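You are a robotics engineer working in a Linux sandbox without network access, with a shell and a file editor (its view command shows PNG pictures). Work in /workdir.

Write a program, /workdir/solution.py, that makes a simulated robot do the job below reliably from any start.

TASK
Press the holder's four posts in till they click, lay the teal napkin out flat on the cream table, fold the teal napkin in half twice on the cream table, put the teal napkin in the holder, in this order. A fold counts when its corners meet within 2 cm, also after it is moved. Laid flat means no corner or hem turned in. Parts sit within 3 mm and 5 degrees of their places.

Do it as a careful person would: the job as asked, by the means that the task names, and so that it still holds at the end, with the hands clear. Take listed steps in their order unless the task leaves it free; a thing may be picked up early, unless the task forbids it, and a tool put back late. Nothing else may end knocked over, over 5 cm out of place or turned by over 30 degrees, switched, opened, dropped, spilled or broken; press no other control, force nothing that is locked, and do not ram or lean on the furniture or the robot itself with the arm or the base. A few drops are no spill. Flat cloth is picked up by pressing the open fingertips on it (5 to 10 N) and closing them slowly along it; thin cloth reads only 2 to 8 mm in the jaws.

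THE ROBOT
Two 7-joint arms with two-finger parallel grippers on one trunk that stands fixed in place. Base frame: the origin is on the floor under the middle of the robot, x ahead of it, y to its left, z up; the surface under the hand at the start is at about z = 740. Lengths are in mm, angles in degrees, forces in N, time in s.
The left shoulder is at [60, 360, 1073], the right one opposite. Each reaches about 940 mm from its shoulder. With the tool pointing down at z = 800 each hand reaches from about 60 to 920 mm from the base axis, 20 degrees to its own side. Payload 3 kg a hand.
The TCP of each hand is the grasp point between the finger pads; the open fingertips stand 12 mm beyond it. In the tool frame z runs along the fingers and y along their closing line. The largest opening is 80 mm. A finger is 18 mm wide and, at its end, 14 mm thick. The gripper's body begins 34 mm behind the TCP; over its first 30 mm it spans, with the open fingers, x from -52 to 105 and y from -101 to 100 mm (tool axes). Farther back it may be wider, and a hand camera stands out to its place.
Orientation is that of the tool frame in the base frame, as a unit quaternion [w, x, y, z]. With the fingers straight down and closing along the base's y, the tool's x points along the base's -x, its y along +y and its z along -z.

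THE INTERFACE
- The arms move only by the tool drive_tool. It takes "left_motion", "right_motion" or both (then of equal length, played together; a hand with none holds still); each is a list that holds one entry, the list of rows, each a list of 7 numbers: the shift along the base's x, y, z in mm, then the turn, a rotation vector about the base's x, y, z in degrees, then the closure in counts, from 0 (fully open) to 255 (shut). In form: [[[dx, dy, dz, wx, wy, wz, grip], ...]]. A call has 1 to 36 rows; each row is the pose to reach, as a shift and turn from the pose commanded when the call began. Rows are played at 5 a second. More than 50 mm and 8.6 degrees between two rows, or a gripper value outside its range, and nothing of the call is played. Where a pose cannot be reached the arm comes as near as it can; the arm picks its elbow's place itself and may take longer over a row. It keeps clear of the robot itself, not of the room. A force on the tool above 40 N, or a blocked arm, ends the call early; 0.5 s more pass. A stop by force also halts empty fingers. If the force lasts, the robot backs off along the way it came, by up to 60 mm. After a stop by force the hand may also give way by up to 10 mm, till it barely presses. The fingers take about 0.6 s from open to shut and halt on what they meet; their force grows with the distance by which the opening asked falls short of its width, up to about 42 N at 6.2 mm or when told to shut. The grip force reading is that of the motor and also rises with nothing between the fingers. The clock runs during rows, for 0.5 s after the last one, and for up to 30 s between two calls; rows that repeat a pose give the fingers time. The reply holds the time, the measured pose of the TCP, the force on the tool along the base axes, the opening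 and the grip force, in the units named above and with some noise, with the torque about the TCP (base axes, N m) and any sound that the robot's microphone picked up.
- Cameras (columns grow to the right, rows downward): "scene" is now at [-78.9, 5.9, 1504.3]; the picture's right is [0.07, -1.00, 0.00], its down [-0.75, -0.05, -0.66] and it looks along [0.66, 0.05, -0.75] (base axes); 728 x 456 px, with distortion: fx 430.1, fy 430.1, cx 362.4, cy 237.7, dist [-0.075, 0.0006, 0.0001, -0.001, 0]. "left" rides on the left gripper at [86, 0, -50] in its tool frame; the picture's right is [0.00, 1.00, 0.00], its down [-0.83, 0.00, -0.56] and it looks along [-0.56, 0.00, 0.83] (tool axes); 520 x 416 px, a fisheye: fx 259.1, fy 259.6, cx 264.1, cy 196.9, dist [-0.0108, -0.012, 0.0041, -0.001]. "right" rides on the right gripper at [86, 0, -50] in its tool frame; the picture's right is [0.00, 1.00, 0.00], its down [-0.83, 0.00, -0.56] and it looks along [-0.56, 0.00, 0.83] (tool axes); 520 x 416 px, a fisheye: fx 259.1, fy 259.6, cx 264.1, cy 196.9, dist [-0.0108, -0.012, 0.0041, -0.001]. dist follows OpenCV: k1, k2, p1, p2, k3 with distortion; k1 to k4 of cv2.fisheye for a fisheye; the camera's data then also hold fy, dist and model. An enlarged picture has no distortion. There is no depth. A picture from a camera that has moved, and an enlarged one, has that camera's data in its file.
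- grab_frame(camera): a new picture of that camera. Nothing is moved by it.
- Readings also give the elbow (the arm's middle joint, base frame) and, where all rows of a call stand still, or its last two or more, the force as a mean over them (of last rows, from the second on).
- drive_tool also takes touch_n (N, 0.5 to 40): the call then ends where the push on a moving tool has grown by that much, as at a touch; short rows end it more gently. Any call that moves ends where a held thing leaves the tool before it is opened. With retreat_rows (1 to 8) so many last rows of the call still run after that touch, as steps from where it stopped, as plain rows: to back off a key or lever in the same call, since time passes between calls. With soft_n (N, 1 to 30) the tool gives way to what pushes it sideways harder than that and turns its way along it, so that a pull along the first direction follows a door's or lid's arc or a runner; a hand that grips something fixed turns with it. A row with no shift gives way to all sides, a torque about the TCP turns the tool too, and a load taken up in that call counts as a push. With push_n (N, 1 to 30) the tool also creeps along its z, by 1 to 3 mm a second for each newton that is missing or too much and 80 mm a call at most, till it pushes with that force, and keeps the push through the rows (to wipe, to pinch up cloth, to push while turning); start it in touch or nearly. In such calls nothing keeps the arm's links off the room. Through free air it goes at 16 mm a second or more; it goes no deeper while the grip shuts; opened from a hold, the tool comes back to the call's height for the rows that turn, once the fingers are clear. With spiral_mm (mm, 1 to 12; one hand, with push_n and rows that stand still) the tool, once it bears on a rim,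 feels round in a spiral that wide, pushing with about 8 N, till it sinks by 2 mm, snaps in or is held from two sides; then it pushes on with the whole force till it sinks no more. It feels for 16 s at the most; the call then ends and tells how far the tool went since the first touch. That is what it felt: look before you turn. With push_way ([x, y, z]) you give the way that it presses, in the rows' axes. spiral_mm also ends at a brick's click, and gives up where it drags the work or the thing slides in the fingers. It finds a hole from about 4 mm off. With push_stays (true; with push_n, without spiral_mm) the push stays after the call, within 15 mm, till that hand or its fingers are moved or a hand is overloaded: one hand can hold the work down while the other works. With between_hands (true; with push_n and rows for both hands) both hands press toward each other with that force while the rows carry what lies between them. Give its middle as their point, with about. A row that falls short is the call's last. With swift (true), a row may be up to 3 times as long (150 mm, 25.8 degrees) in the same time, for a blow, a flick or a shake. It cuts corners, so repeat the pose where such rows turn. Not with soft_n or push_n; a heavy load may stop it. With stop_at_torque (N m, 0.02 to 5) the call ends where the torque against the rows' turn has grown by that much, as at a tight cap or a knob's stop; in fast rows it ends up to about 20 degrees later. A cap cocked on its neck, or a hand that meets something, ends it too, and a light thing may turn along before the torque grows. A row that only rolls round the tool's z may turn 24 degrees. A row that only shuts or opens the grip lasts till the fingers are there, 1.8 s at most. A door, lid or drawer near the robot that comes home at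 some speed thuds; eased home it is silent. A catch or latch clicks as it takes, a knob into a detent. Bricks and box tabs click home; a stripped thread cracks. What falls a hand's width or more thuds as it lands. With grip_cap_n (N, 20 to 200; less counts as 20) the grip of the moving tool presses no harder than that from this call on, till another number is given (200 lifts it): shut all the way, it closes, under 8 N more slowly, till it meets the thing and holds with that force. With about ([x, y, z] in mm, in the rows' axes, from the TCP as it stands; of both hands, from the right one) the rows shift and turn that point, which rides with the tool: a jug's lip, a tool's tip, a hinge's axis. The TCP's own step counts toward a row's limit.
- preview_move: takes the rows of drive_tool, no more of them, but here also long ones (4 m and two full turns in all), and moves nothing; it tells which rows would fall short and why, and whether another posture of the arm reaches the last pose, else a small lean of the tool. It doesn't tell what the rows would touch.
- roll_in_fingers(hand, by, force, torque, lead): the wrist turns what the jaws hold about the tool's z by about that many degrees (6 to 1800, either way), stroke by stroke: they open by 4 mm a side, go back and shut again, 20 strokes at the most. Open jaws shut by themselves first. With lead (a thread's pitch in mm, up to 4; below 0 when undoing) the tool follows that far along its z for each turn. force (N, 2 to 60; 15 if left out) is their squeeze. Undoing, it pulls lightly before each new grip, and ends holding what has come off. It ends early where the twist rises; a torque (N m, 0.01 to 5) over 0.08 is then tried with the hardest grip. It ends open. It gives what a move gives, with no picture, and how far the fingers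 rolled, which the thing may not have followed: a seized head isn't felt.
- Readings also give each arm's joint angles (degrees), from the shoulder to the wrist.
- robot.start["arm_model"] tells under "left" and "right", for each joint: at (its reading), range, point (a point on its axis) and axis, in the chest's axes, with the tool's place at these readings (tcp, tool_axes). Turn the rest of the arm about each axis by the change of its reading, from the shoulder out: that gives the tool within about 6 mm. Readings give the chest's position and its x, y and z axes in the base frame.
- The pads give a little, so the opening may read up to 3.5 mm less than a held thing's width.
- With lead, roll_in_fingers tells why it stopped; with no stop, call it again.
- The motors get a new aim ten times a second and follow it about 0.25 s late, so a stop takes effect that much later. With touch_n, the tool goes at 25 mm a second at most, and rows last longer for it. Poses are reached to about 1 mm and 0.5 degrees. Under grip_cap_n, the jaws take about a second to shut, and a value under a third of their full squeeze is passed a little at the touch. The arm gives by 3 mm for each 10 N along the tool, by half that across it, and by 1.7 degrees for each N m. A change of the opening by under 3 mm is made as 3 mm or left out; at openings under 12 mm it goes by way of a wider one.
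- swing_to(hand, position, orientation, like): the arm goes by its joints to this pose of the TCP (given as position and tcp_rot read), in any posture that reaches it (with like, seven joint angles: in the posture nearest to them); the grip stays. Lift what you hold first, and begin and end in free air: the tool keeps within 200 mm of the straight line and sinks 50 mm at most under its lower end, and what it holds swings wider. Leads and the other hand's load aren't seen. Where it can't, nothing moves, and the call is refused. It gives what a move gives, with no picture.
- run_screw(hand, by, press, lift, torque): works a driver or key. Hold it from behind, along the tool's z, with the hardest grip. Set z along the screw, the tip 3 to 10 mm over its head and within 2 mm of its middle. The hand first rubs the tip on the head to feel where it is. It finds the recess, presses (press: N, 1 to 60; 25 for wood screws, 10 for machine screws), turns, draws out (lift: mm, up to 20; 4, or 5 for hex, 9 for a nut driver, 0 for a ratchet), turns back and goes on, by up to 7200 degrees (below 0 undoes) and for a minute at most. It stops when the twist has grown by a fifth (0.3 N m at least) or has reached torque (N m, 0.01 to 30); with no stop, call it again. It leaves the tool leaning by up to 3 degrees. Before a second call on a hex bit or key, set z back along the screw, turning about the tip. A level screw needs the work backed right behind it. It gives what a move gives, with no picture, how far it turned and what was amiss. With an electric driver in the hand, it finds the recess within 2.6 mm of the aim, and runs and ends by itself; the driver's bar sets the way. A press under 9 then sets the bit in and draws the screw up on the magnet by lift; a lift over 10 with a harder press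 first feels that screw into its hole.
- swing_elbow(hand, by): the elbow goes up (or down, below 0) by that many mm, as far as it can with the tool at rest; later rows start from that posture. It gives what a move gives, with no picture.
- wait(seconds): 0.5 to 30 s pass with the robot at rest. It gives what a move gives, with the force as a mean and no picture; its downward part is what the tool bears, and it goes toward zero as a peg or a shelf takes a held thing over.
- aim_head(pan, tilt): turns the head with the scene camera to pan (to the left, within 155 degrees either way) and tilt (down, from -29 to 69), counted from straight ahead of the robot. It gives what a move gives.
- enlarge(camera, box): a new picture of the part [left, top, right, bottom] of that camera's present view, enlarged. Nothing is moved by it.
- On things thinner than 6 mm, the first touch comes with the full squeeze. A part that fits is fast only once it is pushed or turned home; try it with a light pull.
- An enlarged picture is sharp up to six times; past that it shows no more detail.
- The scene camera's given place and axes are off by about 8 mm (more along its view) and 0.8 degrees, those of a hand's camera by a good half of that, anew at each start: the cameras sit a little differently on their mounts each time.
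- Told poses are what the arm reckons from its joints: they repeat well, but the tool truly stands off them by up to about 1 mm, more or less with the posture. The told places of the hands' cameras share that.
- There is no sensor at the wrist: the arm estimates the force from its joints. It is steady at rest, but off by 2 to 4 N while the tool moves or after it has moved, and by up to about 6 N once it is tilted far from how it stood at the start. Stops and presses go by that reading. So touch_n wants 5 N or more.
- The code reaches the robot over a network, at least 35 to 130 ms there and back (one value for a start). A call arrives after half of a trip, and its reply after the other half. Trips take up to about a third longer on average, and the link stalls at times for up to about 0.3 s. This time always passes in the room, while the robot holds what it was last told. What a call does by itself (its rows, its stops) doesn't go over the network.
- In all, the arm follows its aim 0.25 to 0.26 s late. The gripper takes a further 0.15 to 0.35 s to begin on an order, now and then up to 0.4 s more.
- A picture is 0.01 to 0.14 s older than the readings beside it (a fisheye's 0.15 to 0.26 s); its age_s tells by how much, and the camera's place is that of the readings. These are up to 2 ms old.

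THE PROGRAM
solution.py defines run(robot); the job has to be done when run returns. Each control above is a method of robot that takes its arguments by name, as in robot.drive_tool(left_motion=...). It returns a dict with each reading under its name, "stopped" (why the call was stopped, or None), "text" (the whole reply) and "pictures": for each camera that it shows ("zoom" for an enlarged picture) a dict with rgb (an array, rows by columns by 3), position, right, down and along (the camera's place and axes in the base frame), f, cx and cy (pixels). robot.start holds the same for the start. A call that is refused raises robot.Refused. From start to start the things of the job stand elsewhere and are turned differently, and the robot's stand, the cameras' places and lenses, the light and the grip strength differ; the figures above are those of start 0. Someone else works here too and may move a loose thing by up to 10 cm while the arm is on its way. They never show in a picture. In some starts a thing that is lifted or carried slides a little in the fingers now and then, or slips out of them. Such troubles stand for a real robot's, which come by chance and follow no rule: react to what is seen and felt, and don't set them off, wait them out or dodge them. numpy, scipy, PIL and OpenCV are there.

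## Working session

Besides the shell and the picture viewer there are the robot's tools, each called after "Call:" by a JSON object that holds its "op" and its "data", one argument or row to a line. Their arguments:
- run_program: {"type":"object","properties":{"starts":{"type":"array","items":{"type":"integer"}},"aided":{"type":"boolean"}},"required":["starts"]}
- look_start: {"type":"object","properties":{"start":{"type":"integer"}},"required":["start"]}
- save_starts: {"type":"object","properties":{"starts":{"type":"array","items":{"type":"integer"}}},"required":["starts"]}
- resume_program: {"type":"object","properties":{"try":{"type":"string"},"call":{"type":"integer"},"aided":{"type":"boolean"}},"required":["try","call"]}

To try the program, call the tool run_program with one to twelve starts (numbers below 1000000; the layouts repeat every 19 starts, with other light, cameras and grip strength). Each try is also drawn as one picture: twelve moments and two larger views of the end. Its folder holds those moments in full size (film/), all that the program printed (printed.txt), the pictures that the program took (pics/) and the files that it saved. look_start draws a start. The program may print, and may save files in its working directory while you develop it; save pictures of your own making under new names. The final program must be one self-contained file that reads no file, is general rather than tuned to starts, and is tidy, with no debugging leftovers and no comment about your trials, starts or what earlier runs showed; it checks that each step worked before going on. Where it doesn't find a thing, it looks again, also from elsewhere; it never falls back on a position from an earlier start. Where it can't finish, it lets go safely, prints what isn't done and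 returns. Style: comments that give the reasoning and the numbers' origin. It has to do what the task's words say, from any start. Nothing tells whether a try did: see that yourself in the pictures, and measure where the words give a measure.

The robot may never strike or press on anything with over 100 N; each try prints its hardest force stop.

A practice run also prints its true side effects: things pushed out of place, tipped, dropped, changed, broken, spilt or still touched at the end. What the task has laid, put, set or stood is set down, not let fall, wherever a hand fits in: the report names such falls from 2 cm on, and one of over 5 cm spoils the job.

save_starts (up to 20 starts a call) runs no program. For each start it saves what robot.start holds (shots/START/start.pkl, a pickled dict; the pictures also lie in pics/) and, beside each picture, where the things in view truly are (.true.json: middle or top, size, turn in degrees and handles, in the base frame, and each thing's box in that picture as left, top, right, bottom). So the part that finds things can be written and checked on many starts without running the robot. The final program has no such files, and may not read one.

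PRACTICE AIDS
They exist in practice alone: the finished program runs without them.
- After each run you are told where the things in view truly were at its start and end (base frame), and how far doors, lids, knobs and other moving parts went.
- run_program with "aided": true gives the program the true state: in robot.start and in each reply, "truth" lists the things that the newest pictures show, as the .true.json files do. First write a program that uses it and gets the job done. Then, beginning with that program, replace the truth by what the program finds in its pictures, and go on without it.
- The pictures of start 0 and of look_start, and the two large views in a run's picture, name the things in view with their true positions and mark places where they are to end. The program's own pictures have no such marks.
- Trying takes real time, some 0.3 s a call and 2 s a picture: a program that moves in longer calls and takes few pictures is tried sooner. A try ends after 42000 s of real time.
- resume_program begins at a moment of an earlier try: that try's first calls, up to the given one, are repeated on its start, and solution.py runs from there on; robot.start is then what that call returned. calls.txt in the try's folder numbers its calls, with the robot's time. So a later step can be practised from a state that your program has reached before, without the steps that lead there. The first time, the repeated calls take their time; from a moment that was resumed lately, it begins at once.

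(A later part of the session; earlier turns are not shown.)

View /workdir/v/a.png

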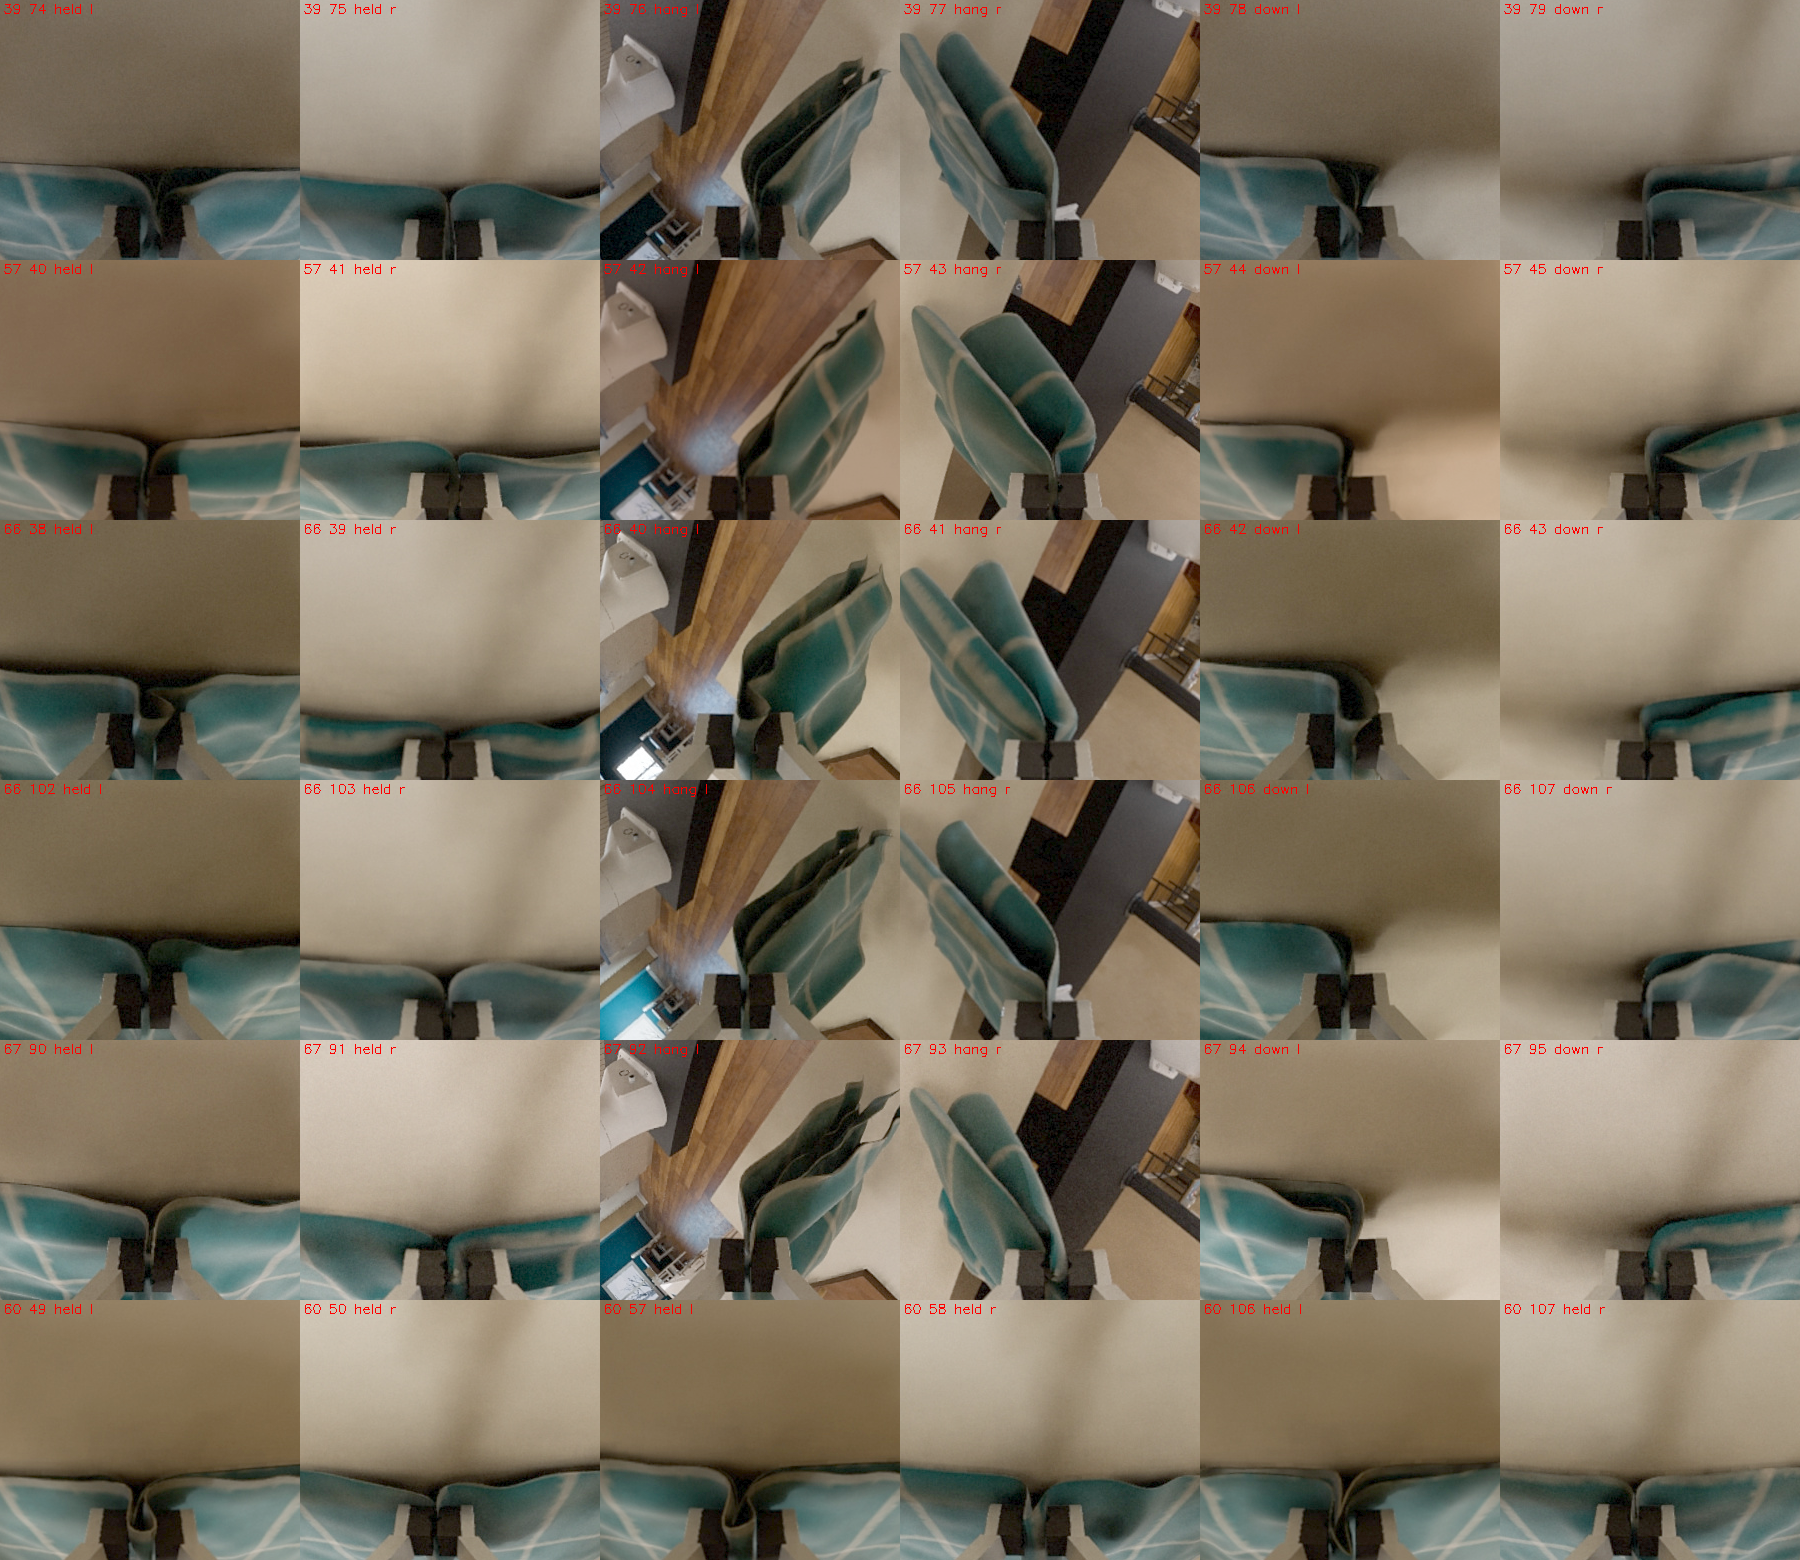

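```bash
cd /workdir; cat src/e_shape.py src/h_main.py; cat /tmp/mk.sh; grep -n "" runs/121_start60/calls.txt | awk '{print}' | grep -E " 6[34][0-9]\.[0-9]" | head -30
```

```text
# ---- Making out the napkin ----

NAPKIN = 372.0      # its side; pale lines part it into four by four cells
CELL = 84.0         # the teal of a cell
LINE = 9.0          # the pale line on two sides of each cell; so two hems have a pale border and two have none


class Tip:
    """A point of the outline: its place, the way out from it, its opening angle, and how far round it lies."""

    def __init__(self, place, out, opening, along):
        self.place, self.out, self.opening, self.along = place, out, opening, along
        self.true = False   # whether it is one of the napkin's own corners
    def __repr__(self): return f"{'C' if self.true else 't'}{self.place.astype(int)}"  # DEV


def teal_in(view, cream, grid):
    """Which points of a grid the view shows as teal: over about half of the napkin's own tint."""
    tint = view.sample(grid, tints(view, cream))[..., 0] * seen(view, grid)
    return tint < (min(-0.15, 0.45 * np.median(tint[tint < -0.15])) if np.any(tint < -0.15) else -0.15)


class Outline:
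    """The napkin as one view shows it, taken to lie at one height."""

    def __init__(self, view, cream, table, level=TABLE_Z + 2):
        chart = self.chart = Chart(table, np.array([360.0, 510.0]), 1.5)
        self.view, self.cream, self.level = view, cream, level
        self.teal = teal_in(view, cream, chart.grid(level)) & chart.mask(placed(rectangle(*TABLE_SIZE), table))
        # Closing by 14 mm bridges the pale lines.
        size = 2 * round(7 / chart.step) + 1
        whole = cv2.morphologyEx(self.teal.astype(np.uint8), cv2.MORPH_CLOSE,
                                 cv2.getStructuringElement(cv2.MORPH_ELLIPSE, (size, size)))
        contours = cv2.findContours(whole, cv2.RETR_EXTERNAL, cv2.CHAIN_APPROX_NONE)[0]
        contour = max(contours, key=cv2.contourArea, default=np.zeros((1, 1, 2), np.int32))
        self.area = cv2.contourArea(contour) * chart.step ** 2
        self.found = self.area > CELL ** 2
        if self.found:
            points = ndimage.gaussian_filter1d(chart.places(contour[:, 0]), 1.0, axis=0, mode="wrap")
            way = np.r_[0, np.cumsum(np.linalg.norm(np.roll(points, -1, 0) - points, axis=1))]
            marks = np.arange(0, way[-1], 2.0)
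            self.points = np.transpose([np.interp(marks, way[:-1], column, period=way[-1]) for column in points.T])
            self.mask, self.girth = chart.mask(self.points), way[-1]
            self.middle = chart.places(np.argwhere(self.mask).mean(0)[::-1])
            self.tips = self.find_tips()
            self.mark_corners()
            middle, sides, angle = cv2.minAreaRect(self.points.astype(np.float32))
            self.box = np.array([*middle, wrap(angle + 90 * (sides[0] < sides[1]), 180)])    # along its length
            self.length, self.width = max(sides), min(sides)
            self.fill = self.area / np.prod(sides)

    def find_tips(self):
        """The outline's points, judged over 40 mm to each side."""
        back, ahead = np.roll(self.points, 20, 0) - self.points, np.roll(self.points, -20, 0) - self.points
        back, ahead = (v / np.linalg.norm(v, axis=1, keepdims=True) for v in (back, ahead))
        turn = np.degrees(np.arctan2(ahead[:, 0] * back[:, 1] - ahead[:, 1] * back[:, 0], np.sum(ahead * back, 1)))
        opening = (turn * np.sign(cv2.contourArea(self.points.astype(np.float32), True))) % 360
        sharp = (opening == ndimage.minimum_filter1d(opening, 25, mode="wrap")) & (opening < 150)
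        return [Tip(self.points[i], unit(-back[i] - ahead[i]), opening[i], 2.0 * i) for i in np.flatnonzero(sharp)]

    def mark_corners(self):
        """A true corner is the tip of a whole cell; a fold cuts its cells short."""
        labels = ndimage.label(ndimage.binary_erosion(self.teal & self.mask))[0]
        # Each patch as a share of a cell; the erosion takes 0.07 off it.
        shares = np.r_[0, np.bincount(labels.ravel())[1:]] * (self.chart.step / CELL) ** 2
        self.shares, self.cells = ndimage.maximum_filter((shares * (shares < 1.15))[labels], 9), -np.sort(-np.r_[shares, np.zeros(16)])
        for label in np.flatnonzero((shares > 0.55) & (shares < 1.25)):
            cell = self.chart.places(np.argwhere(labels == label)[:, ::-1]).astype(np.float32)
            box = cv2.minAreaRect(cell)
            fill = len(cell) * self.chart.step ** 2 / np.prod(box[1])
            if fill < 0.72 or min(box[1]) < 0.7 * CELL or max(box[1]) > 1.2 * CELL:
                continue
            for tip in self.tips:
                for vertex in cv2.boxPoints(box):
                    out = unit(vertex - box[0])
                    if dist(vertex, tip.place) < 17 and tip.opening < 120 and out @ tip.out > 0.9:
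                        tip.true, tip.out = True, out

    def wholeness(self, a, b):
        """The least share of a cell along the side from a to b: about 0.9 where that is a hem lying flat."""
        inward = unit(left_of(b - a))
        places = np.linspace(a, b, 9)[1::2] + 45 * np.sign(inward @ (self.middle - a)) * inward
        return ndimage.map_coordinates(self.shares, self.chart.cells(places).T[::-1], order=0).min()

    def quarter_share(self, place, out):
        """The least share of a cell among the four at a corner."""
        places = placed(list(itertools.product((-45, -130), repeat=2)), (*place, angle_of(out) - 45))
        return ndimage.map_coordinates(self.shares, self.chart.cells(places).T[::-1], order=0).min()

    def corners(self):
        """The tips that lie outermost along its box's diagonals, each with that diagonal: near right, far right and so on."""
        ways = [heading(wrap(self.box[2], 90) + turn) for turn in (-135, -45, 45, 135)]
        return [(max(self.tips, key=lambda tip: tip.place @ out), out) for out in ways]

    def depth(self, place):
        """How far inside the outline a place lies."""
        return cv2.pointPolygonTest(self.points.astype(np.float32), (float(place[0]), float(place[1])), True)

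    def side(self, angle):
        """The way out from the box's side that faces nearest to that angle, and how far out that side lies."""
        turn = 90 * round((angle - self.box[2]) / 90)
        return heading(self.box[2] + turn), (self.width if turn % 180 else self.length) / 2

    def shift_to(self, view, cream, place):
        """How far a closer view puts the cloth round that place from here, and how well the two then agree."""
        patch, wide = Chart(place, 90.0, 1.5), Chart(place, 111.0, 1.5)
        grid = patch.grid(self.level)
        close = (teal_in(view, cream, grid) - 0.5) * seen(view, grid)
        cells = self.chart.cells(wide.grid(0)).astype(np.float32)
        own = cv2.remap(self.teal.astype(np.float32), cells[..., 0], cells[..., 1], cv2.INTER_LINEAR) - 0.5
        _, best, _, cell = cv2.minMaxLoc(cv2.matchTemplate(own, close.astype(np.float32), cv2.TM_CCORR))
        return patch.origin - wide.places(cell), best / max(np.sum(close ** 2), 1.0)


def cloth_in(view, cream, grid):
    """Which points of a grid, in steps of 0.5 mm, show the napkin with its pale border."""
    teal = teal_in(view, cream, grid)
    tint, gap = view.sample(grid, tints(view, cream))[..., 0], ndimage.distance_transform_edt(~teal) * 0.5
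    table = ((gap > 14) & (gap < 26) & seen(view, grid)).astype(np.float32)
    # The border is bluer than the table beside it by 0.06 and more; in a shadow both are redder.
    beside = cv2.GaussianBlur(tint * table, (0, 0), 24) / np.maximum(cv2.GaussianBlur(table, (0, 0), 24), 1e-3)
    return ndimage.binary_opening(teal | (tint < beside - 0.04) & (gap < 12) & seen(view, grid), iterations=3)


def level_grid(origin, ahead, across, rows, columns):
    """Points on a lying cloth, in steps of 0.5 mm over those two ranges."""
    grid = origin + np.arange(*rows, 0.5)[:, None, None] * ahead + np.arange(*columns, 0.5)[:, None] * across
    return np.dstack([grid, np.full(grid.shape[:2], TABLE_Z + 2)])


def find_tip(view, cream, place, out):
    """The cloth's outermost point near a place, and its width 14 mm behind that; or None."""
    grid = level_grid(place, out, left_of(out), (-70, 70), (-70, 70))
    cloth = cloth_in(view, cream, grid)
    end = max(np.flatnonzero(cloth.sum(1) > 2), default=0)
    if not 28 <= end < len(cloth) - 1 or not cloth[end - 6].any():
        return None
    return grid[end - 6][cloth[end - 6]].mean(0)[:2] + 3 * out, cloth[end - 28].sum() * 0.5


def edge_points(cloth, visible, lines):
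    """(line, first point with cloth) for those lines of a grid on which bare table is seen before it."""
    lines = lines[lines < len(cloth)]
    first = cloth[lines].argmax(1)
    return np.c_[lines, first][(first > 20) & visible[lines, first - 20]]


def find_edge(view, cream, guess, inward):
    """How far inward of a guess the cloth's edge lies; or None."""
    grid = level_grid(guess, left_of(inward), inward, (-35, 35), (-45, 45))
    points = edge_points(cloth_in(view, cream, grid), seen(view, grid), np.arange(0, len(grid), 4))
    return np.median(points[:, 1]) / 2 - 45 if len(points) > 12 else None


def find_corner(view, cream, guess, ahead, across, reach, length=110.0):
    """Where a hem meets a side within `reach` of a guess, and the way that hem runs; or None.

    The cloth lies `ahead` of the hem and `across` from the side. So much of the hem's length is used.
    """
    grid = level_grid(guess, ahead, across, (-reach - 25, reach + 70), (-reach - 25, reach + length))
    cloth, visible = cloth_in(view, cream, grid), seen(view, grid)
    hem = edge_points(cloth.T, visible.T, int(2 * (2 * reach + 25)) + np.arange(0, 120, 4))
    if len(hem) < 8:
        return None
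    side = edge_points(cloth, visible, int(np.median(hem[:, 1])) + np.arange(24, 100, 4))
    if len(side) < 8:
        return None
    column = np.median(side[:, 1])
    hem = edge_points(cloth.T, visible.T, int(column) + np.arange(20, int(2 * length), 4))
    if len(hem) < 20:
        return None
    slope = stats.theilslopes(hem[:, 1], hem[:, 0])[0]
    row = np.median(hem[:, 1] - slope * (hem[:, 0] - column))
    column += slope * (np.median(side[:, 0]) - row)
    return grid[0, 0, :2] + (row * ahead + column * across) / 2, unit(across + slope * ahead)
# ---- The job ----

def run(robot):
    room = Room(robot)
    left_to_do = ["posts pressed in", "napkin laid flat, folded twice and put in the holder"]
    try:
        if not (room.survey() or room.survey()):
            raise Trouble("the holder's holes could not be made out")
        Posts(room).run()
        left_to_do.pop(0)
        log("posts done", room.rig.now["time_s"])  # DEV
        Napkin(room).run()
        left_to_do.pop(0)
    except Trouble as trouble:
        print(f"Not done: {'; '.join(left_to_do)} ({trouble}).")
    if room.home is not None:
        room.slide_holder(room.home)
    room.park()
    Napkin(room).see("end", HOLDER_Z + 6)  # DEV
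#!/bin/bash
# usage: mk.sh STATE_RUN helper.py <<< body
cd /workdir; { cat src/$2; cat; } > src/z99.py; python3 src/build.py z99.py state=$1
379:379 631.4 s drive_tool
380:380 632.8 s drive_tool
381:381 634.5 s drive_tool
382:382 634.5 s grab_frame
383:383 634.7 s grab_frame
384:384 637.4 s swing_to
385:385 640.5 s swing_to
386:386 640.6 s grab_frame
387:387 640.7 s enlarge
388:388 640.9 s grab_frame
389:389 644.8 s drive_tool
390:390 644.9 s grab_frame
391:391 647.8 s swing_to
392:392 647.9 s preview_move
```

```bash
cd /workdir; cat src/c_room.py
```

```text
# ---- The work place ----

PARK = {"left": Pose([430.0, 380.0, 1250.0]), "right": Pose([430.0, -330.0, 1250.0])}  # out of the head's view
PARK_JOINTS = (0, -33, 0, 124, 0, 89, 0)
HEAD_AIMS = ((8, 44), (20, 52), (-8, 52), (8, 36))     # the first takes in the whole table
TRAVEL_Z = 890.0    # a carried post's foot then clears the other posts and the crumpled napkin (about 830)
POST_JAWS = 32.0    # leaves 9 mm a side round a post
HOLDER_GRIP_Z = 792.0   # the TCP at a seated post: the hand's body is then 13 mm over the others
# The hand's body with its camera, and the wrist above it (tool axes), from the robot's description.
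HAND_BODY = np.array([[x, y, z] for x, y in ((-40, -101), (-52, 0), (-40, 101), (40, 101), (110, 25), (110, -25), (40, -101))
                      for z in (-34, -100)] + [[-55, 0, -200], [55, 0, -200], [0, 55, -200], [0, -55, -200]], float)
HAND_BOXES = [((-40, -101, -100), (40, 101, -34)), ((-52, -30, -100), (110, 30, -34))]    # the same as two boxes


class Room:
    """What is known of the table and the rigid things on it, and safe ways round them."""

    def __init__(self, robot):
        self.rig = Rig(robot)
        self.cream = {}
        self.table = self.holder = self.block = None
        self.seated = set()     # the holder's holes that have their posts
        self.in_block = []      # the block's seats that may hold a post
        self.lane = 0.0         # the y along which the napkin is worked
        self.home = None        # where the holder stood before it was slid anywhere

    # -- moving --

    def wall_gap(self, pose):
        """How far the hand stays inside the table's edges at the walls, and 5 mm off the counter on its right."""
        own = own_places(pose.p + HAND_BODY @ pose.rot.T, self.table)
        return min(*(np.array(TABLE_SIZE) / 2 - own.max(0)), TABLE_SIZE[1] / 2 + COUNTER_GAP - 5 + own[:, 1].min())

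    def leeway(self, pose, jaws):
        """How far hand and fingers stay from the standing posts and from the holder's and the block's rims.

        These all rise from the table, so where a pose is clear, the way straight down to it is clear too.
        """
        posts = [*placed(HOLES, self.holder)[list(self.seated)], *placed(SEATS, self.block)[list(set(self.in_block))]]
        balls = [(*post, z, BALL_RADIUS) for post in posts
                 for z in np.linspace(HOLDER_Z, POST_FOOT_Z + POST_LENGTH - BALL_RADIUS, 7)]
        # The rims count from 4 mm under their tops, so that fingers may stand on those.
        boxes = placed(rectangle(HOLDER_SIDE, HOLDER_SIDE), self.holder), placed(rectangle(*BLOCK_SIZE), self.block)
        rims = np.vstack([np.linspace(box, np.roll(box, 1, 0), 30).reshape(-1, 2) for box in boxes])
        balls = np.vstack(balls + [np.c_[rims, np.tile([HOLDER_Z - 4, 0.0], (len(rims), 1))]])
        own = (balls[:, :3] - pose.p) @ pose.rot
        span = np.array([FINGER[0] / 2, jaws / 2 + FINGER[1] + 1])
        return min(np.min(np.linalg.norm(own - np.clip(own, low, high), axis=1) - balls[:, 3])
                   for low, high in HAND_BOXES + [(at(-span, -34), at(span, TIP))])

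    def clear(self, hand, pose, jaws):
        """Whether a hand may stand there: within reach, its body off walls and table, and 3 mm off the rigid things."""
        return (reaches(hand, pose) and self.wall_gap(pose) > 0 and min(pose.p[2] + HAND_BODY @ pose.rot[2]) > TABLE_Z + 12
                and (pose.p[2] > TRAVEL_Z or self.leeway(pose, jaws) > 3))

    def pose_at(self, hand, p, prefer=None, turns=range(-180, 181, 5), tilts=(0,), spare=0.0):
        """A pose at p that reach and walls allow, turned and tilted as little as may be; or None."""
        prefer = bearing(hand, p) if prefer is None else prefer
        for tilt in tilts:
            poses = [tilted(p, prefer + turn, tilt) for turn in turns]
            poses = [pose for pose in poses if reaches(hand, pose, spare) and self.wall_gap(pose) > -10]
            if poses:
                return min(poses, key=lambda pose: abs(pose.yaw - prefer) - 4 * min(self.wall_gap(pose), 10))
        return None

    def travel(self, hand, goal, height=TRAVEL_Z, **options):
        """Up, across and down to a pose. False if the hand was stopped or fell short."""
        start = self.rig.pose(hand)
        way = [goal]
        if goal.p[2] < height:
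            way.insert(0, goal.at_height(height))
        if start.p[2] < height - 3:
            way.insert(0, start.at_height(height))
        if dist(start.p[:2], goal.p[:2]) < 25 and abs(start.yaw - goal.yaw) < 10:
            way = [goal]
        reply = self.rig.follow({hand: way}, **options)
        self.mind_elbow(hand)
        return not reply["stopped"] and dist(self.rig.pose(hand).p, goal.p) < 8

    def mind_elbow(self, hand):
        """Untwists the left arm when its elbow, some 70 mm thick, strays toward the wall."""
        if hand == "left" and self.rig.now["left_elbow"][1] > self.table[1] + TABLE_SIZE[1] / 2 - 115:
            self.untwist(0.0)

    def untwist(self, inward):
        """Swivels the left elbow to so many degrees inward of its arm's upright plane."""
        pose, joints = self.rig.pose("left"), list(self.rig.now["left_joint angles"])
        joints[0], joints[2] = -bearing("left", pose.p) - inward, inward
        j = self.rig.now["left_joint angles"][2]  # DEV
        self.rig.swing("left", pose, joints)
        log("      untwist", j, self.rig.now["left_joint angles"][2])  # DEV

    def park(self, hands=HANDS):
        """Takes the hands out of the head's view; by the joints, which also resets the elbows."""
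        away = {h: self.rig.pose(h) for h in hands if dist(self.rig.pose(h).p, PARK[h].p) > 10}
        # Such a swing may sink by 50 mm.
        low = {h: pose.at_height(TRAVEL_Z + 55) for h, pose in away.items() if pose.p[2] < TRAVEL_Z + 50}
        if low:
            self.rig.go(low)
        for hand in away:
            self.rig.swing(hand, PARK[hand], PARK_JOINTS)

    def settle(self, hand, goal):
        """Takes out the millimetre or two by which a long move ends off its goal."""
        for _ in range(3):
            if dist(self.rig.pose(hand).p, goal.p) > 0.5:
                self.rig.go({hand: goal}, rest=1)

    # -- looking --

    def look_from(self, aim):
        """The head's view with that pan and tilt."""
        if dist(self.rig.now["head pan, tilt"], aim) > 1:
            self.rig.note(self.rig.robot.aim_head(pan=aim[0], tilt=aim[1]))
        return self.look("scene")

    def look_closely(self, outline):
        """An enlarged view from the head of that outline on the table."""
        return self.rig.enlarge(self.look("scene"), [at(p, TABLE_Z) for p in outline])

    def look(self, camera):
        view = self.rig.look(camera)
        if camera not in self.cream:
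            # Before the table is found: the part ahead of the robot that any table it works at covers.
            area = (placed(rectangle(450, 750), (675, 75, 0)) if self.table is None
                    else placed(rectangle(*TABLE_SIZE), self.table))
            self.cream[camera] = cream_of(view, area)
        return view

    def find_things(self):
        """Table, holder and block from the head's camera, turning the head if one is missing."""
        for aim in HEAD_AIMS:
            view, cream = self.look_from(aim), self.cream["scene"]
            table = find_table(view, cream)
            holder = None if table is None else find_holder(view, cream, table)
            block = None if holder is None else find_block(view, cream, table, holder)
            if block is not None:
                self.table, self.holder, self.block = table, holder, block
                return view
        raise Trouble("the table, the holder or the posts' block was not found")

    def survey(self):
        """Finds the things, and the cameras' mount errors from the holder's holes seen from several sides."""
        self.park()
        scene = self.find_things()
        sightings = []

        def sight(camera, view):
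            holder = find_holder(view, self.cream[camera], self.table)
            if holder is not None:
                holder[2] = self.holder[2] + wrap(holder[2] - self.holder[2], 90)
                if dist(holder[:2], self.holder[:2]) < 60:
                    sightings.extend((camera, view.picture, k, view.project(at(place, HOLDER_Z)))
                                     for k, place in holes_in(view, holder).items())

        sight("scene", self.rig.enlarge(scene, [at(p, HOLDER_Z) for p in placed(rectangle(400, 400), self.holder)]))
        for hand in HANDS:
            away = heading(bearing(hand, self.holder))
            short = max(0.0, dist(self.holder[:2], SHOULDER[hand][:2]) - 720)
            spot = self.holder[:2] - away * short
            spot[1] = max(spot[1], self.table[1] - TABLE_SIZE[1] / 2 + 150)
            for turn, z in ((40, 950), (-35, 1000), (-115, 1000)):
                self.travel(hand, Pose(at(spot, z), angle_of(away) + turn * SIDE[hand], away * min(short / 8, 15)), rest=1)
                sight(hand, self.look(hand))
            self.park([hand])
        if min(sum(s[0] == camera for s in sightings) for camera in self.rig.mount) < 3:
            return False
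        mounts, holder = fit_mounts(sightings, self.holder)
        self.rig.mount.update(mounts)
        self.find_things()
        if dist(holder[:2], self.holder[:2]) < 8:
            self.holder = holder
        return True

    def refind_holder(self, post=None):
        """The holder's pose anew from the head. Its holes keep their numbers, or go by a post's (number, place)."""
        self.park()
        for aim, loaded in itertools.product(HEAD_AIMS, (False, True)):
            holder = find_holder(self.look_from(aim), self.cream["scene"], self.table, loaded)
            if holder is not None:
                angle = self.holder[2]
                if post and min(dist(hole, post[1]) for hole in placed(HOLES, holder)) < 15:
                    angle += wrap(angle_of(post[1] - holder[:2]) - angle_of(HOLES[post[0]]) - angle)
                self.holder = np.r_[holder[:2], angle + wrap(holder[2] - angle, 90)]
                return
        raise Trouble("the holder is no longer to be seen")

    def refind_block(self):
        """The block's pose anew from the head, unless the closer look before still agrees with that."""
        self.park()
        block = find_block(self.look_from(HEAD_AIMS[0]), self.cream["scene"], self.table, self.holder)
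        if block is not None and dist(block[:2], self.block[:2]) > 18:
            self.block = np.r_[block[:2], self.block[2] + wrap(block[2] - self.block[2], 180)]

    def grip_post(self, hand, pose, foot_z):
        """Shuts the jaws on the upright post near that pose, after a last look; False if it isn't there."""
        self.travel(hand, pose.at_height(foot_z + POST_LENGTH + 47), opening=POST_JAWS, rest=1)
        place, score = find_upright_post(self.look(hand), self.cream[hand], pose.p, foot_z, 16.0)
        if score < POST_SEEN:
            return False
        pose = Pose(at(place, pose.p[2]), pose.yaw, pose.lean)
        above = pose.at_height(foot_z + POST_LENGTH + TIP + 6)
        self.rig.go({hand: above})
        self.settle(hand, above)
        self.rig.go({hand: pose}, touch_n=8)
        if self.rig.pose(hand).p[2] < above.p[2] - 15:     # past the post's top, so it is between the fingers
            self.settle(hand, pose)
            self.rig.set_jaws([hand], 0.0, rows=2)
        log("  grip", hand, pose, "w", self.rig.width(hand), "t", self.rig.now["time_s"])  # DEV
        if not self.holds_post(hand):
            self.let_go_post(hand)
        return self.holds_post(hand)

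    def holds_post(self, hand):
        return abs(self.rig.width(hand) - 2 * POST_RADIUS) < 3.0

    def let_go_post(self, hand):
        self.rig.set_jaws([hand], POST_JAWS, rows=3)
        self.rig.go({hand: self.rig.pose(hand).at_height(TRAVEL_Z)}, speed=150)

    def slide_holder(self, goal, near=10.0, square=5.0):
        """Slides the holder by a seated post to within `near` mm and `square` degrees of a pose."""
        self.refind_holder()
        for _ in range(6 if len(self.seated) > 1 else 2):     # by one post it can hardly be turned
            self.home = self.holder if self.home is None else self.home
            log("  slide: holder", self.holder, "goal", goal, devtruth(self.rig, "napkin holder"), "t", self.rig.now["time_s"])  # DEV
            if dist(self.holder[:2], goal[:2]) < near and abs(self.holder[2] - goal[2]) < square:
                return True
            move = next(filter(None, (self.holder_move(hand, self.holder + part * (goal - self.holder))
                                      for part in (1.0, 0.5) for hand in HANDS[::-1])), None)
            if move is None:
                return False
            (hand, k, start, end), post = move, None
            if self.grip_post(hand, start, POST_FOOT_Z):
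                self.rig.go({hand: end}, speed=60)
                log("    slid", start, end, self.rig.force(hand), self.rig.now[hand + "_ft_torque"])  # DEV
                post = (k, self.rig.pose(hand).p[:2]) if self.holds_post(hand) else None
                self.let_go_post(hand)
            self.refind_holder(post)
        return False

    def holder_move(self, hand, goal):
        """(hand, a post's number, pose at that post, pose at its goal), or None.

        A round post turns in the jaws under about 0.25 N m, so the one is taken about which the
        table's friction has the least moment: in line with the shift, or off it to suit the turn.
        """
        shift, turn = goal[:2] - self.holder[:2], goal[2] - self.holder[2]
        spin = 103.0 ** 2 * math.radians(turn)      # friction acts 103 mm from such a square's middle on average

        def moment(k):
            arms = [placed(HOLES[k], pose) - pose[:2] for pose in (self.holder, goal)]
            return max(abs(spin - left_of(arm) @ shift) for arm in arms)

        for k in sorted(self.seated, key=moment):
            here, there = (at(placed(HOLES[k], pose), HOLDER_GRIP_Z) for pose in (self.holder, goal))
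            for swing in sorted(range(-100, 101, 10), key=abs):
                yaw = bearing(hand, here) + swing - turn / 2
                ends = Pose(here, yaw), Pose(there, yaw + turn)
                if all(reaches(hand, pose, 5.0) and self.wall_gap(pose) > 5 for pose in ends):
                    return (hand, k, *ends)
        return None

    def sight_block(self):
        """Takes the block's exact pose from close by, True if it could; if it has been moved, the head finds it again."""
        for _ in range(3):
            spot = at(self.block, 915.0)
            spot[1] = min(spot[1], self.table[1] + TABLE_SIZE[1] / 2 - 115)
            spot[:2] = within_reach("left", spot, 750.0)
            along = wrap(self.block[2], 180)
            pose = self.pose_at("left", spot, along, tilts=(0, -15))
            if pose is not None and self.travel("left", pose, rest=1):
                view, cream = self.look("left"), self.cream["left"]
                # Its last place is tried first, since the hand's shadow by the wall looks like beech.
                rough = refine_block(view, cream, self.block, 0.55)
                rough = find_block(view, cream, self.table, self.holder) if rough is None else rough
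                if rough is not None:
                    rough[2] = self.block[2] + wrap(rough[2] - self.block[2], 180)
                    exact = refine_block(view, cream, rough, 0.3)
                    near = dist(rough[:2], self.block[:2]) < 40
                    self.block = rough if exact is None else exact
                    if exact is not None and near:
                        return True
                    continue
            self.refind_block()
        return False

    def level_at(self, p):
        """The height of what lies under a place: the holder's top or the table's."""
        outline = placed(rectangle(HOLDER_SIDE, HOLDER_SIDE), self.holder).astype(np.float32)
        return HOLDER_Z if cv2.pointPolygonTest(outline, (float(p[0]), float(p[1])), False) > 0 else TABLE_Z

    def bare_table(self):
        """A chart, and its cells of table that bear neither the block nor the napkin."""
        chart, view = Chart(self.table, np.array([360.0, 510.0]), 5.0), self.look("scene")
        teal = view.sample(chart.grid(TABLE_Z + 1), tints(view, self.cream["scene"]))[..., 0] < -0.15
        return chart, (chart.mask(placed(rectangle(*TABLE_SIZE), self.table)) & ~(teal & seen(view, chart.grid(TABLE_Z)))
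                       & ~chart.mask(placed(rectangle(*BLOCK_SIZE), self.block)))

    def open_spot(self, radius):
        """A place that both hands reach, with bare table for up to that radius round it."""
        chart, bare = self.bare_table()
        bare &= ~chart.mask(placed(rectangle(HOLDER_SIDE, HOLDER_SIDE), self.holder))
        space, places = ndimage.distance_transform_edt(bare) * chart.step, chart.grid(0)[..., :2]
        for hand in HANDS:
            span = np.linalg.norm(places - SHOULDER[hand][:2], axis=-1)
            space[(span > 740) | (span < 430)] = 0
        score = np.minimum(space, radius) - 0.02 * np.linalg.norm(places - self.holder[:2], axis=-1)
        return places[np.unravel_index(score.argmax(), score.shape)]


def within_reach(hand, p, radius):
    """The level place nearest to p that lies within that radius of the hand's shoulder."""
    out = np.asarray(p[:2]) - SHOULDER[hand][:2]
    return SHOULDER[hand][:2] + unit(out) * min(np.linalg.norm(out), radius)
```

```bash
cd /workdir; mkdir -p bak/c17 && cp src/*.py bak/c17/; python3 - <<'E'
import re
p='src/f_cloth.py'; s=open(p).read()
s=s.replace('''LAYERS_PUSH = 22.0          # a lower layer is only dragged by the one on it, and needs more to buckle
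''','''LAYERS_PUSH = 25.0          # a lower layer is only dragged by the one on it, and needs more to buckle
LAYERS_JAWS = 48.0          # from wider jaws the ridge comes flat-topped and falls over to one side
''').replace("HOLDING = (0.9, 9.0)        # one layer reads about 1.8 in the jaws and four 4.5; empty ones up to 0.7",
"HOLDING = (0.9, 14.0)       # one layer reads about 1.8 in the jaws, a ridge of several up to 12; empty ones 0.7")
open(p,'w').write(s)
p='src/g_napkin.py'; s=open(p).read()
s=s.replace("angle + 90, 62.0, tilts","angle + 90, LAYERS_JAWS, tilts").replace("across + (along - 3) * ahead","across + along * ahead")
a=s.index("    def fetch_holder"); b=s.index("    def is_loaded")
s=s[:a]+'''    def load(self, outline):
        """Takes the folded napkin by the middle of its second crease, and lays it down between the posts.

        The jaws close along the crease, so no layer is drawn up more than another.
        """
        hands, holder, hand = self.hands, self.room.holder, "right"
        out, reach = outline.side(SLANT + 90)
        ahead, crease = heading(wrap(holder[2], 90)), outline.box[:2] + reach * out
        pinches = {hand: Pinch(crease - CREASE_INSET * out, angle_of(out), CREASE_JAWS, push=LAYERS_PUSH)}

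        def route(hold):
            yaw, turn = hold.yaws[hand] + hold.angle, angle_of(ahead) - angle_of(out)
            lay = [Pose(at(holder[:2] + s * ahead, HOLDER_Z + TIP + z), yaw + turn, lean * ahead) for s, z, lean in LOADING]
            return [{hand: pose} for pose in [Pose(at(hold.middle - 60 * out, lay[0].p[2]), yaw)] + lay]

        poses = hands.plan(pinches, route)
        sights = poses and self.sight(outline, pinches, poses)
        if not sights:
            log("  no crease", poses)  # DEV
            return
        log("  crease", find_edge(sights[0][hand], self.room.cream[hand], crease, -out), sights[1][hand] @ out)  # DEV
        if self.take(shifted(poses, sights[1]), {}):
            way = route(Hold(hands.poses()))
            if hands.carry(way[:2], 130, rest=6):
                probe(hands, "hang")  # DEV
                hands.carry(way[2:], 70)
            probe(hands, "down")  # DEV
            hands.let_go()

'''+s[b:]
s=s.replace("EDGE_LOOP = 50.0        # how much of the folded napkin is in the jaws when they hold its edge\n","CREASE_INSET, CREASE_JAWS = 12.0, 50.0\n")
s=s.replace('''

class Napkin:''','''
# Laying the folded napkin in the holder, as (place from its middle, height, lean). The corners pass over the posts.
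LOADING = ((-50, 240, 0), (-65, 180, 0), (-30, 148, 0), (20, 102, 5), (60, 52, 10), (85, 16, 14))


class Napkin:''').replace("(0, 16, 0))\n\n# Laying the folded","(0, 16, 0))\n# Laying the folded")
s=s.replace("            self.fetch_holder(outline)\n","            self.clear_lane()\n")
open(p,'w').write(s)
p='src/zdev.py'; s=open(p).read()
s=s.replace("    hold=Hold(H.poses()); F=np.array([at(heading(hold.angle),0),at(heading(hold.angle+90),0),UP]); h=next(iter(H.pinches))",
"    hold=Hold(H.poses()); h=next(iter(H.pinches)); a=hold.angle if hold.gap else wrap(rig.pose(h).yaw,180); F=np.array([at(heading(a),0),at(heading(a+90),0),UP])")
open(p,'w').write(s)
E
cat src/z48.py; cat src/build.py | head -40
/tmp/mk.sh 121_start60 z0.py <<'E'
def run(robot):
    room=Room(robot); restore(room); n=Napkin(room)
    o=n.see('strip'); n.fold_second(o); probe(n.hands,'after')
    o=n.see('fold_second'); gaps(n.rig,'fold_second',heading(30)); top_view(n,o,'fold_second')
    if o.length<260:
        n.load(o); probe(n.hands,'after'); o=n.see('loaded',HOLDER_Z+6); gaps(n.rig,'loaded',heading(0)); top_view(n,o,'loaded')
E
```

```text
def gp(n,tag,a=None):
    rig=n.rig; rig.look('scene'); C=corners(rig); a=heading(SLANT+90) if a is None else a
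    F=np.array([at(a,0),at(left_of(a),0),UP]); log('  ##'+tag,'max',round(max(dist(a,b) for a in C for b in C)),[(F@(c-at(C[0],740))).round().astype(int).tolist() for c in C],'t',rig.now['time_s'])
def rel(n,tag,pic=False):
    rig=n.rig; v=rig.look('scene'); C=corners(rig); H=n.hands
    hold=Hold(H.poses()); F=np.array([at(heading(hold.angle),0),at(heading(hold.angle+90),0),UP])
    log('  @'+tag,'max',round(max(dist(a,b) for a in C for b in C)),[rig.width(h) for h in H.pinches],[(F@(c-rig.pose('left').p)).round().astype(int).tolist() for c in C])
    if pic:
        P=[p.p for p in H.poses().values()]+list(C)
        keep(n.room,'p',rig.enlarge(v,[p+[a,b,0] for p in P for a in (-60,60) for b in (-60,60)]))
def to_hang(n,o):
    class Stop(Exception): pass
    H=n.hands; carry=H.carry
    def c(way,speed,rest=1):
        carry(way,speed,rest); raise Stop
    H.carry=c
    try: n.fold_second(o)
    except Stop: return True
    finally: H.carry=carry
def lay(n,tag,marks,origin,angle,speed=90,pic=False):
    """marks: (s, v, z, lean)"""
    H=n.hands; hold=Hold(H.poses()); a=heading(angle); W=[]
    for s,v,z,lean in marks:
        P=hold.poses(origin+s*a+v*left_of(a),TOUCH_Z+z,angle)
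        if not P: return log('no pose',tag,s,z)
        if lean: P={h:Pose(p.p,p.yaw,p.lean+(lean-p.lean@a)*a) for h,p in P.items()}
        W.append(P)
    up=hold.poses(hold.middle,TOUCH_Z+205,hold.angle)
    if not n.rig.can_follow([up]+W): return log('preview no',tag)
    H.carry([up,W[0]],150,rest=6); rel(n,'   hang',pic); H.carry(W[1:],speed,rest=3); rel(n,tag,pic)
def lay_swift(n,tag,marks,k,origin,angle,pic=False):
    H=n.hands; hold=Hold(H.poses()); a=heading(angle); W=[hold.poses(origin+s*a+v*left_of(a),TOUCH_Z+z,angle) for s,v,z,_ in marks]
    H.carry([hold.poses(hold.middle,TOUCH_Z+205,hold.angle),W[0]],150,rest=8); rel(n,'   hang',pic)
    n.rig.play({h:[(w[h],0.0) for w in W[1:k+1]] for h in HANDS},swift=True); H.carry(W[k+1:],90,rest=3); rel(n,tag,pic)
import sys,glob,re
# usage: build.py main_file [final]
parts=sorted(glob.glob('/workdir/src/[a-y]_*.py'))+[f'/workdir/src/{sys.argv[1]}']
final='final' in sys.argv
if not final: parts.insert(-1,'/workdir/src/zdev.py')
out=[]
for p in parts:
    t=open(p).read()
    if final:
        t=re.sub(r'(?ms)^[ ]*# DEV<\n.*?^[ ]*# DEV>\n','',t)
        t=''.join(l for l in t.splitlines(True) if '# DEV' not in l)
    out.append(t.strip('\n')+'\n')
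if not final:
    cap=[a[4:] for a in sys.argv if a.startswith('cap=')] or ['1e9']
    out.append('''_run=run
def run(robot):
    global CAP; CAP=%s
    try: _run(robot)
    except SystemError: log('CAP')
    finally: pickle.dump(SAVED,open('seen.pkl','wb'))
'''%cap[0])
st=[a[6:] for a in sys.argv if a.startswith('state=')]
if st:
    import base64; out.append('STATE=%r\n'%base64.b64encode(open(f'/workdir/runs/{st[0]}/state.pkl','rb').read()))
src='\n\n'.join(out)
src=re.sub(r'\n{4,}','\n\n\n',src)
compile(src,'solution.py','exec')
open('/workdir/solution.py','w').write(src)
print(len(src.splitlines()),'lines')
2667 lines
```

Call:
{"op": "resume_program", "data": {
  "try": "121_start60",
  "call": 391,
  "aided": true
}}

```text
start 60: the program ran to its end; ended at 763 s after 59 calls; force stops 1, the hardest at 53 N; side effects: none; picture: runs/122_start60/film.png
truly, at the start (base frame, mm): napkin holder middle [489.0, -147.0, 749.0], turned 110.0 degrees; beech post middle [389.0, 413.0, 778.0], turned -105.0 degrees; beech post middle [437.0, 400.0, 778.0], turned -105.0 degrees; beech post middle [486.0, 388.0, 778.0], turned -105.0 degrees; beech post middle [534.0, 375.0, 778.0], turned -105.0 degrees; teal napkin middle [570.0, 210.0, 763.0], its own corners [[502.0, 184.0, 741.0], [620.0, 111.0, 742.0], [523.0, 213.0, 777.0], [482.0, 322.0, 741.0]], 18% lying open; cream table top [620.0, 70.0, 740.0], turned -90.0 degrees; holder top [489.0, -147.0, 758.0], turned 110.0 degrees; drilled block middle [462.0, 394.0, 749.0], turned -105.0 degrees
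truly, at the end (base frame, mm): napkin holder middle [740.0, -284.0, 749.0], turned 85.0 degrees; beech post middle [730.0, -406.0, 779.0], turned -170.0 degrees; beech post middle [751.0, -163.0, 779.0], turned -160.0 degrees; beech post middle [619.0, -274.0, 779.0], turned -174.0 degrees; beech post middle [862.0, -294.0, 779.0], turned -155.0 degrees; teal napkin middle [721.0, -294.0, 776.0], its own corners [[673.0, -241.0, 781.0], [731.0, -292.0, 761.0], [706.0, -215.0, 759.0], [644.0, -264.0, 759.0]], 18% lying open; cream table top [620.0, 70.0, 740.0], turned -90.0 degrees; holder top [740.0, -284.0, 758.0], turned 85.0 degrees; drink can ring pull middle [553.0, -573.0, 1024.0], turned to -0.0 degrees (shut 0.0, open 100.0); drink can middle [548.0, -570.0, 968.0], turned -120.0 degrees
truly, parts that move: drink can ring pull turns from 0 (shut) to 100 (open) degrees: -0 at the start, -0 to -0 on the way, -0 at the end
```

```bash
cd /workdir; cat /tmp/last.sh; r=$(ls -t runs | head -1); cat runs/$r/log.txt | cut -c1-250
```

```text
#!/bin/bash
cd /workdir; date; r=$(ls runs | tail -1); src/lg.sh runs/$r ${3:-1,50} 200; tail -5 runs/$r/printed.txt; [ -n "$1" ] && python3 /tmp/sq2.py ${2:-6 0.95} $r:$1
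SEE strip #0 [651. 121.  31.] 373 184 fill 0.926 cell [0.0, 0.88, 0.95] area 63 C 4 | open 0.51 top 756 hems 369 5 376 4 diag 372 373 z [741 742 741 741] t 648
  shift left [0.  1.5] 0.94
  shift right [0.  1.5] 0.95
  ends left [np.float64(-6.0), np.float64(2.5)]
  ends right [np.float64(-8.0), np.float64(3.0)]
  middle [[-182, -3], [187, -1], [190, -6], [-186, -4]]
  pinch <[608.3 183.9 753.3] yaw -59 lean [ 4.7 -7.7]> <[684.3  56.9 753.3] yaw 121 lean [-4.7  7.7]> off [ 1.8  0.  -0.2] [ 0.7  0.3 -0.4] F [24.9 24.2] w [2.2, 1.9] t 673.4
  @held 147 [2.2, 1.9] [[-160, 16, -20], [166, 21, -20], [170, 18, -20], [-165, 14, -20]]
  left behind left 0.03
  @hang 147 [2.2, 1.9] [[-14, 21, -167], [-4, 20, -176], [-3, 19, -183], [-17, 17, -179]]
  @down 147 [2.2, 1.9] [[-160, 22, -24], [-151, 18, -27], [-164, 15, -27], [-167, 18, -24]]
  @after 147 [62.7, 62.1] [[-158, 20, -202], [-149, 17, -205], [-162, 13, -204], [-165, 16, -203]]
SEE fold_second #11 [600.  65.  30.] 191 185 fill 0.912 cell [0.0, 0.0, 0.94] area 32 C 4 | open 0.26 top 769 hems 10 13 4 8 diag 8 16 z [744 741 742 743] t 701
  #fold_second max 16 [[-9, 3, 3], [0, 0, 0], [-13, -4, 1], [-16, -1, 2]]
  shift right [-7.5  0. ] 0.88
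  crease 7.0 -6.46355796354954
  pinch <[665.1 107.  752.9] yaw 30 lean [5.2 3. ]> off [1.3 0.5 0. ] F [26.4] w [2.2] t 725.5
  @held 0 [2.2] [[-151, 96, -14], [-144, 92, -17], [-156, 89, -16], [-158, 93, -15]]
  @hang 0 [2.2] [[-36, 40, -151], [62, -8, -171], [11, 66, -251], [-44, 14, -251]]
  @down 0 [2.2] [[-149, 38, 0], [-88, -10, -26], [-121, 66, -27], [-179, 12, -26]]
  @after 0 [64.3] [[-153, 38, -163], [-91, -8, -183], [-122, 66, -185], [-180, 13, -185]]
SEE loaded #18 [ 746. -286.   13.] 221 161 fill 0.679 cell [0.0, 0.01, 0.2] area 24 C 0 | open 0.18 top 813 hems 80 81 79 43 diag 47 91 z [781 761 759 759] t 757
  #loaded max 91 [[-33, -26, 22], [25, -77, 2], [0, 0, 0], [-62, -49, 0]]
```

```bash
cd /workdir; python3 /tmp/sq2.py 5 1.2 122_start60:3,4,5,6,7,8,9,10,11,12,13,14,15,16,17; grep -i "force passed" runs/122_start60/log.txt
```

```text
(no output)
```

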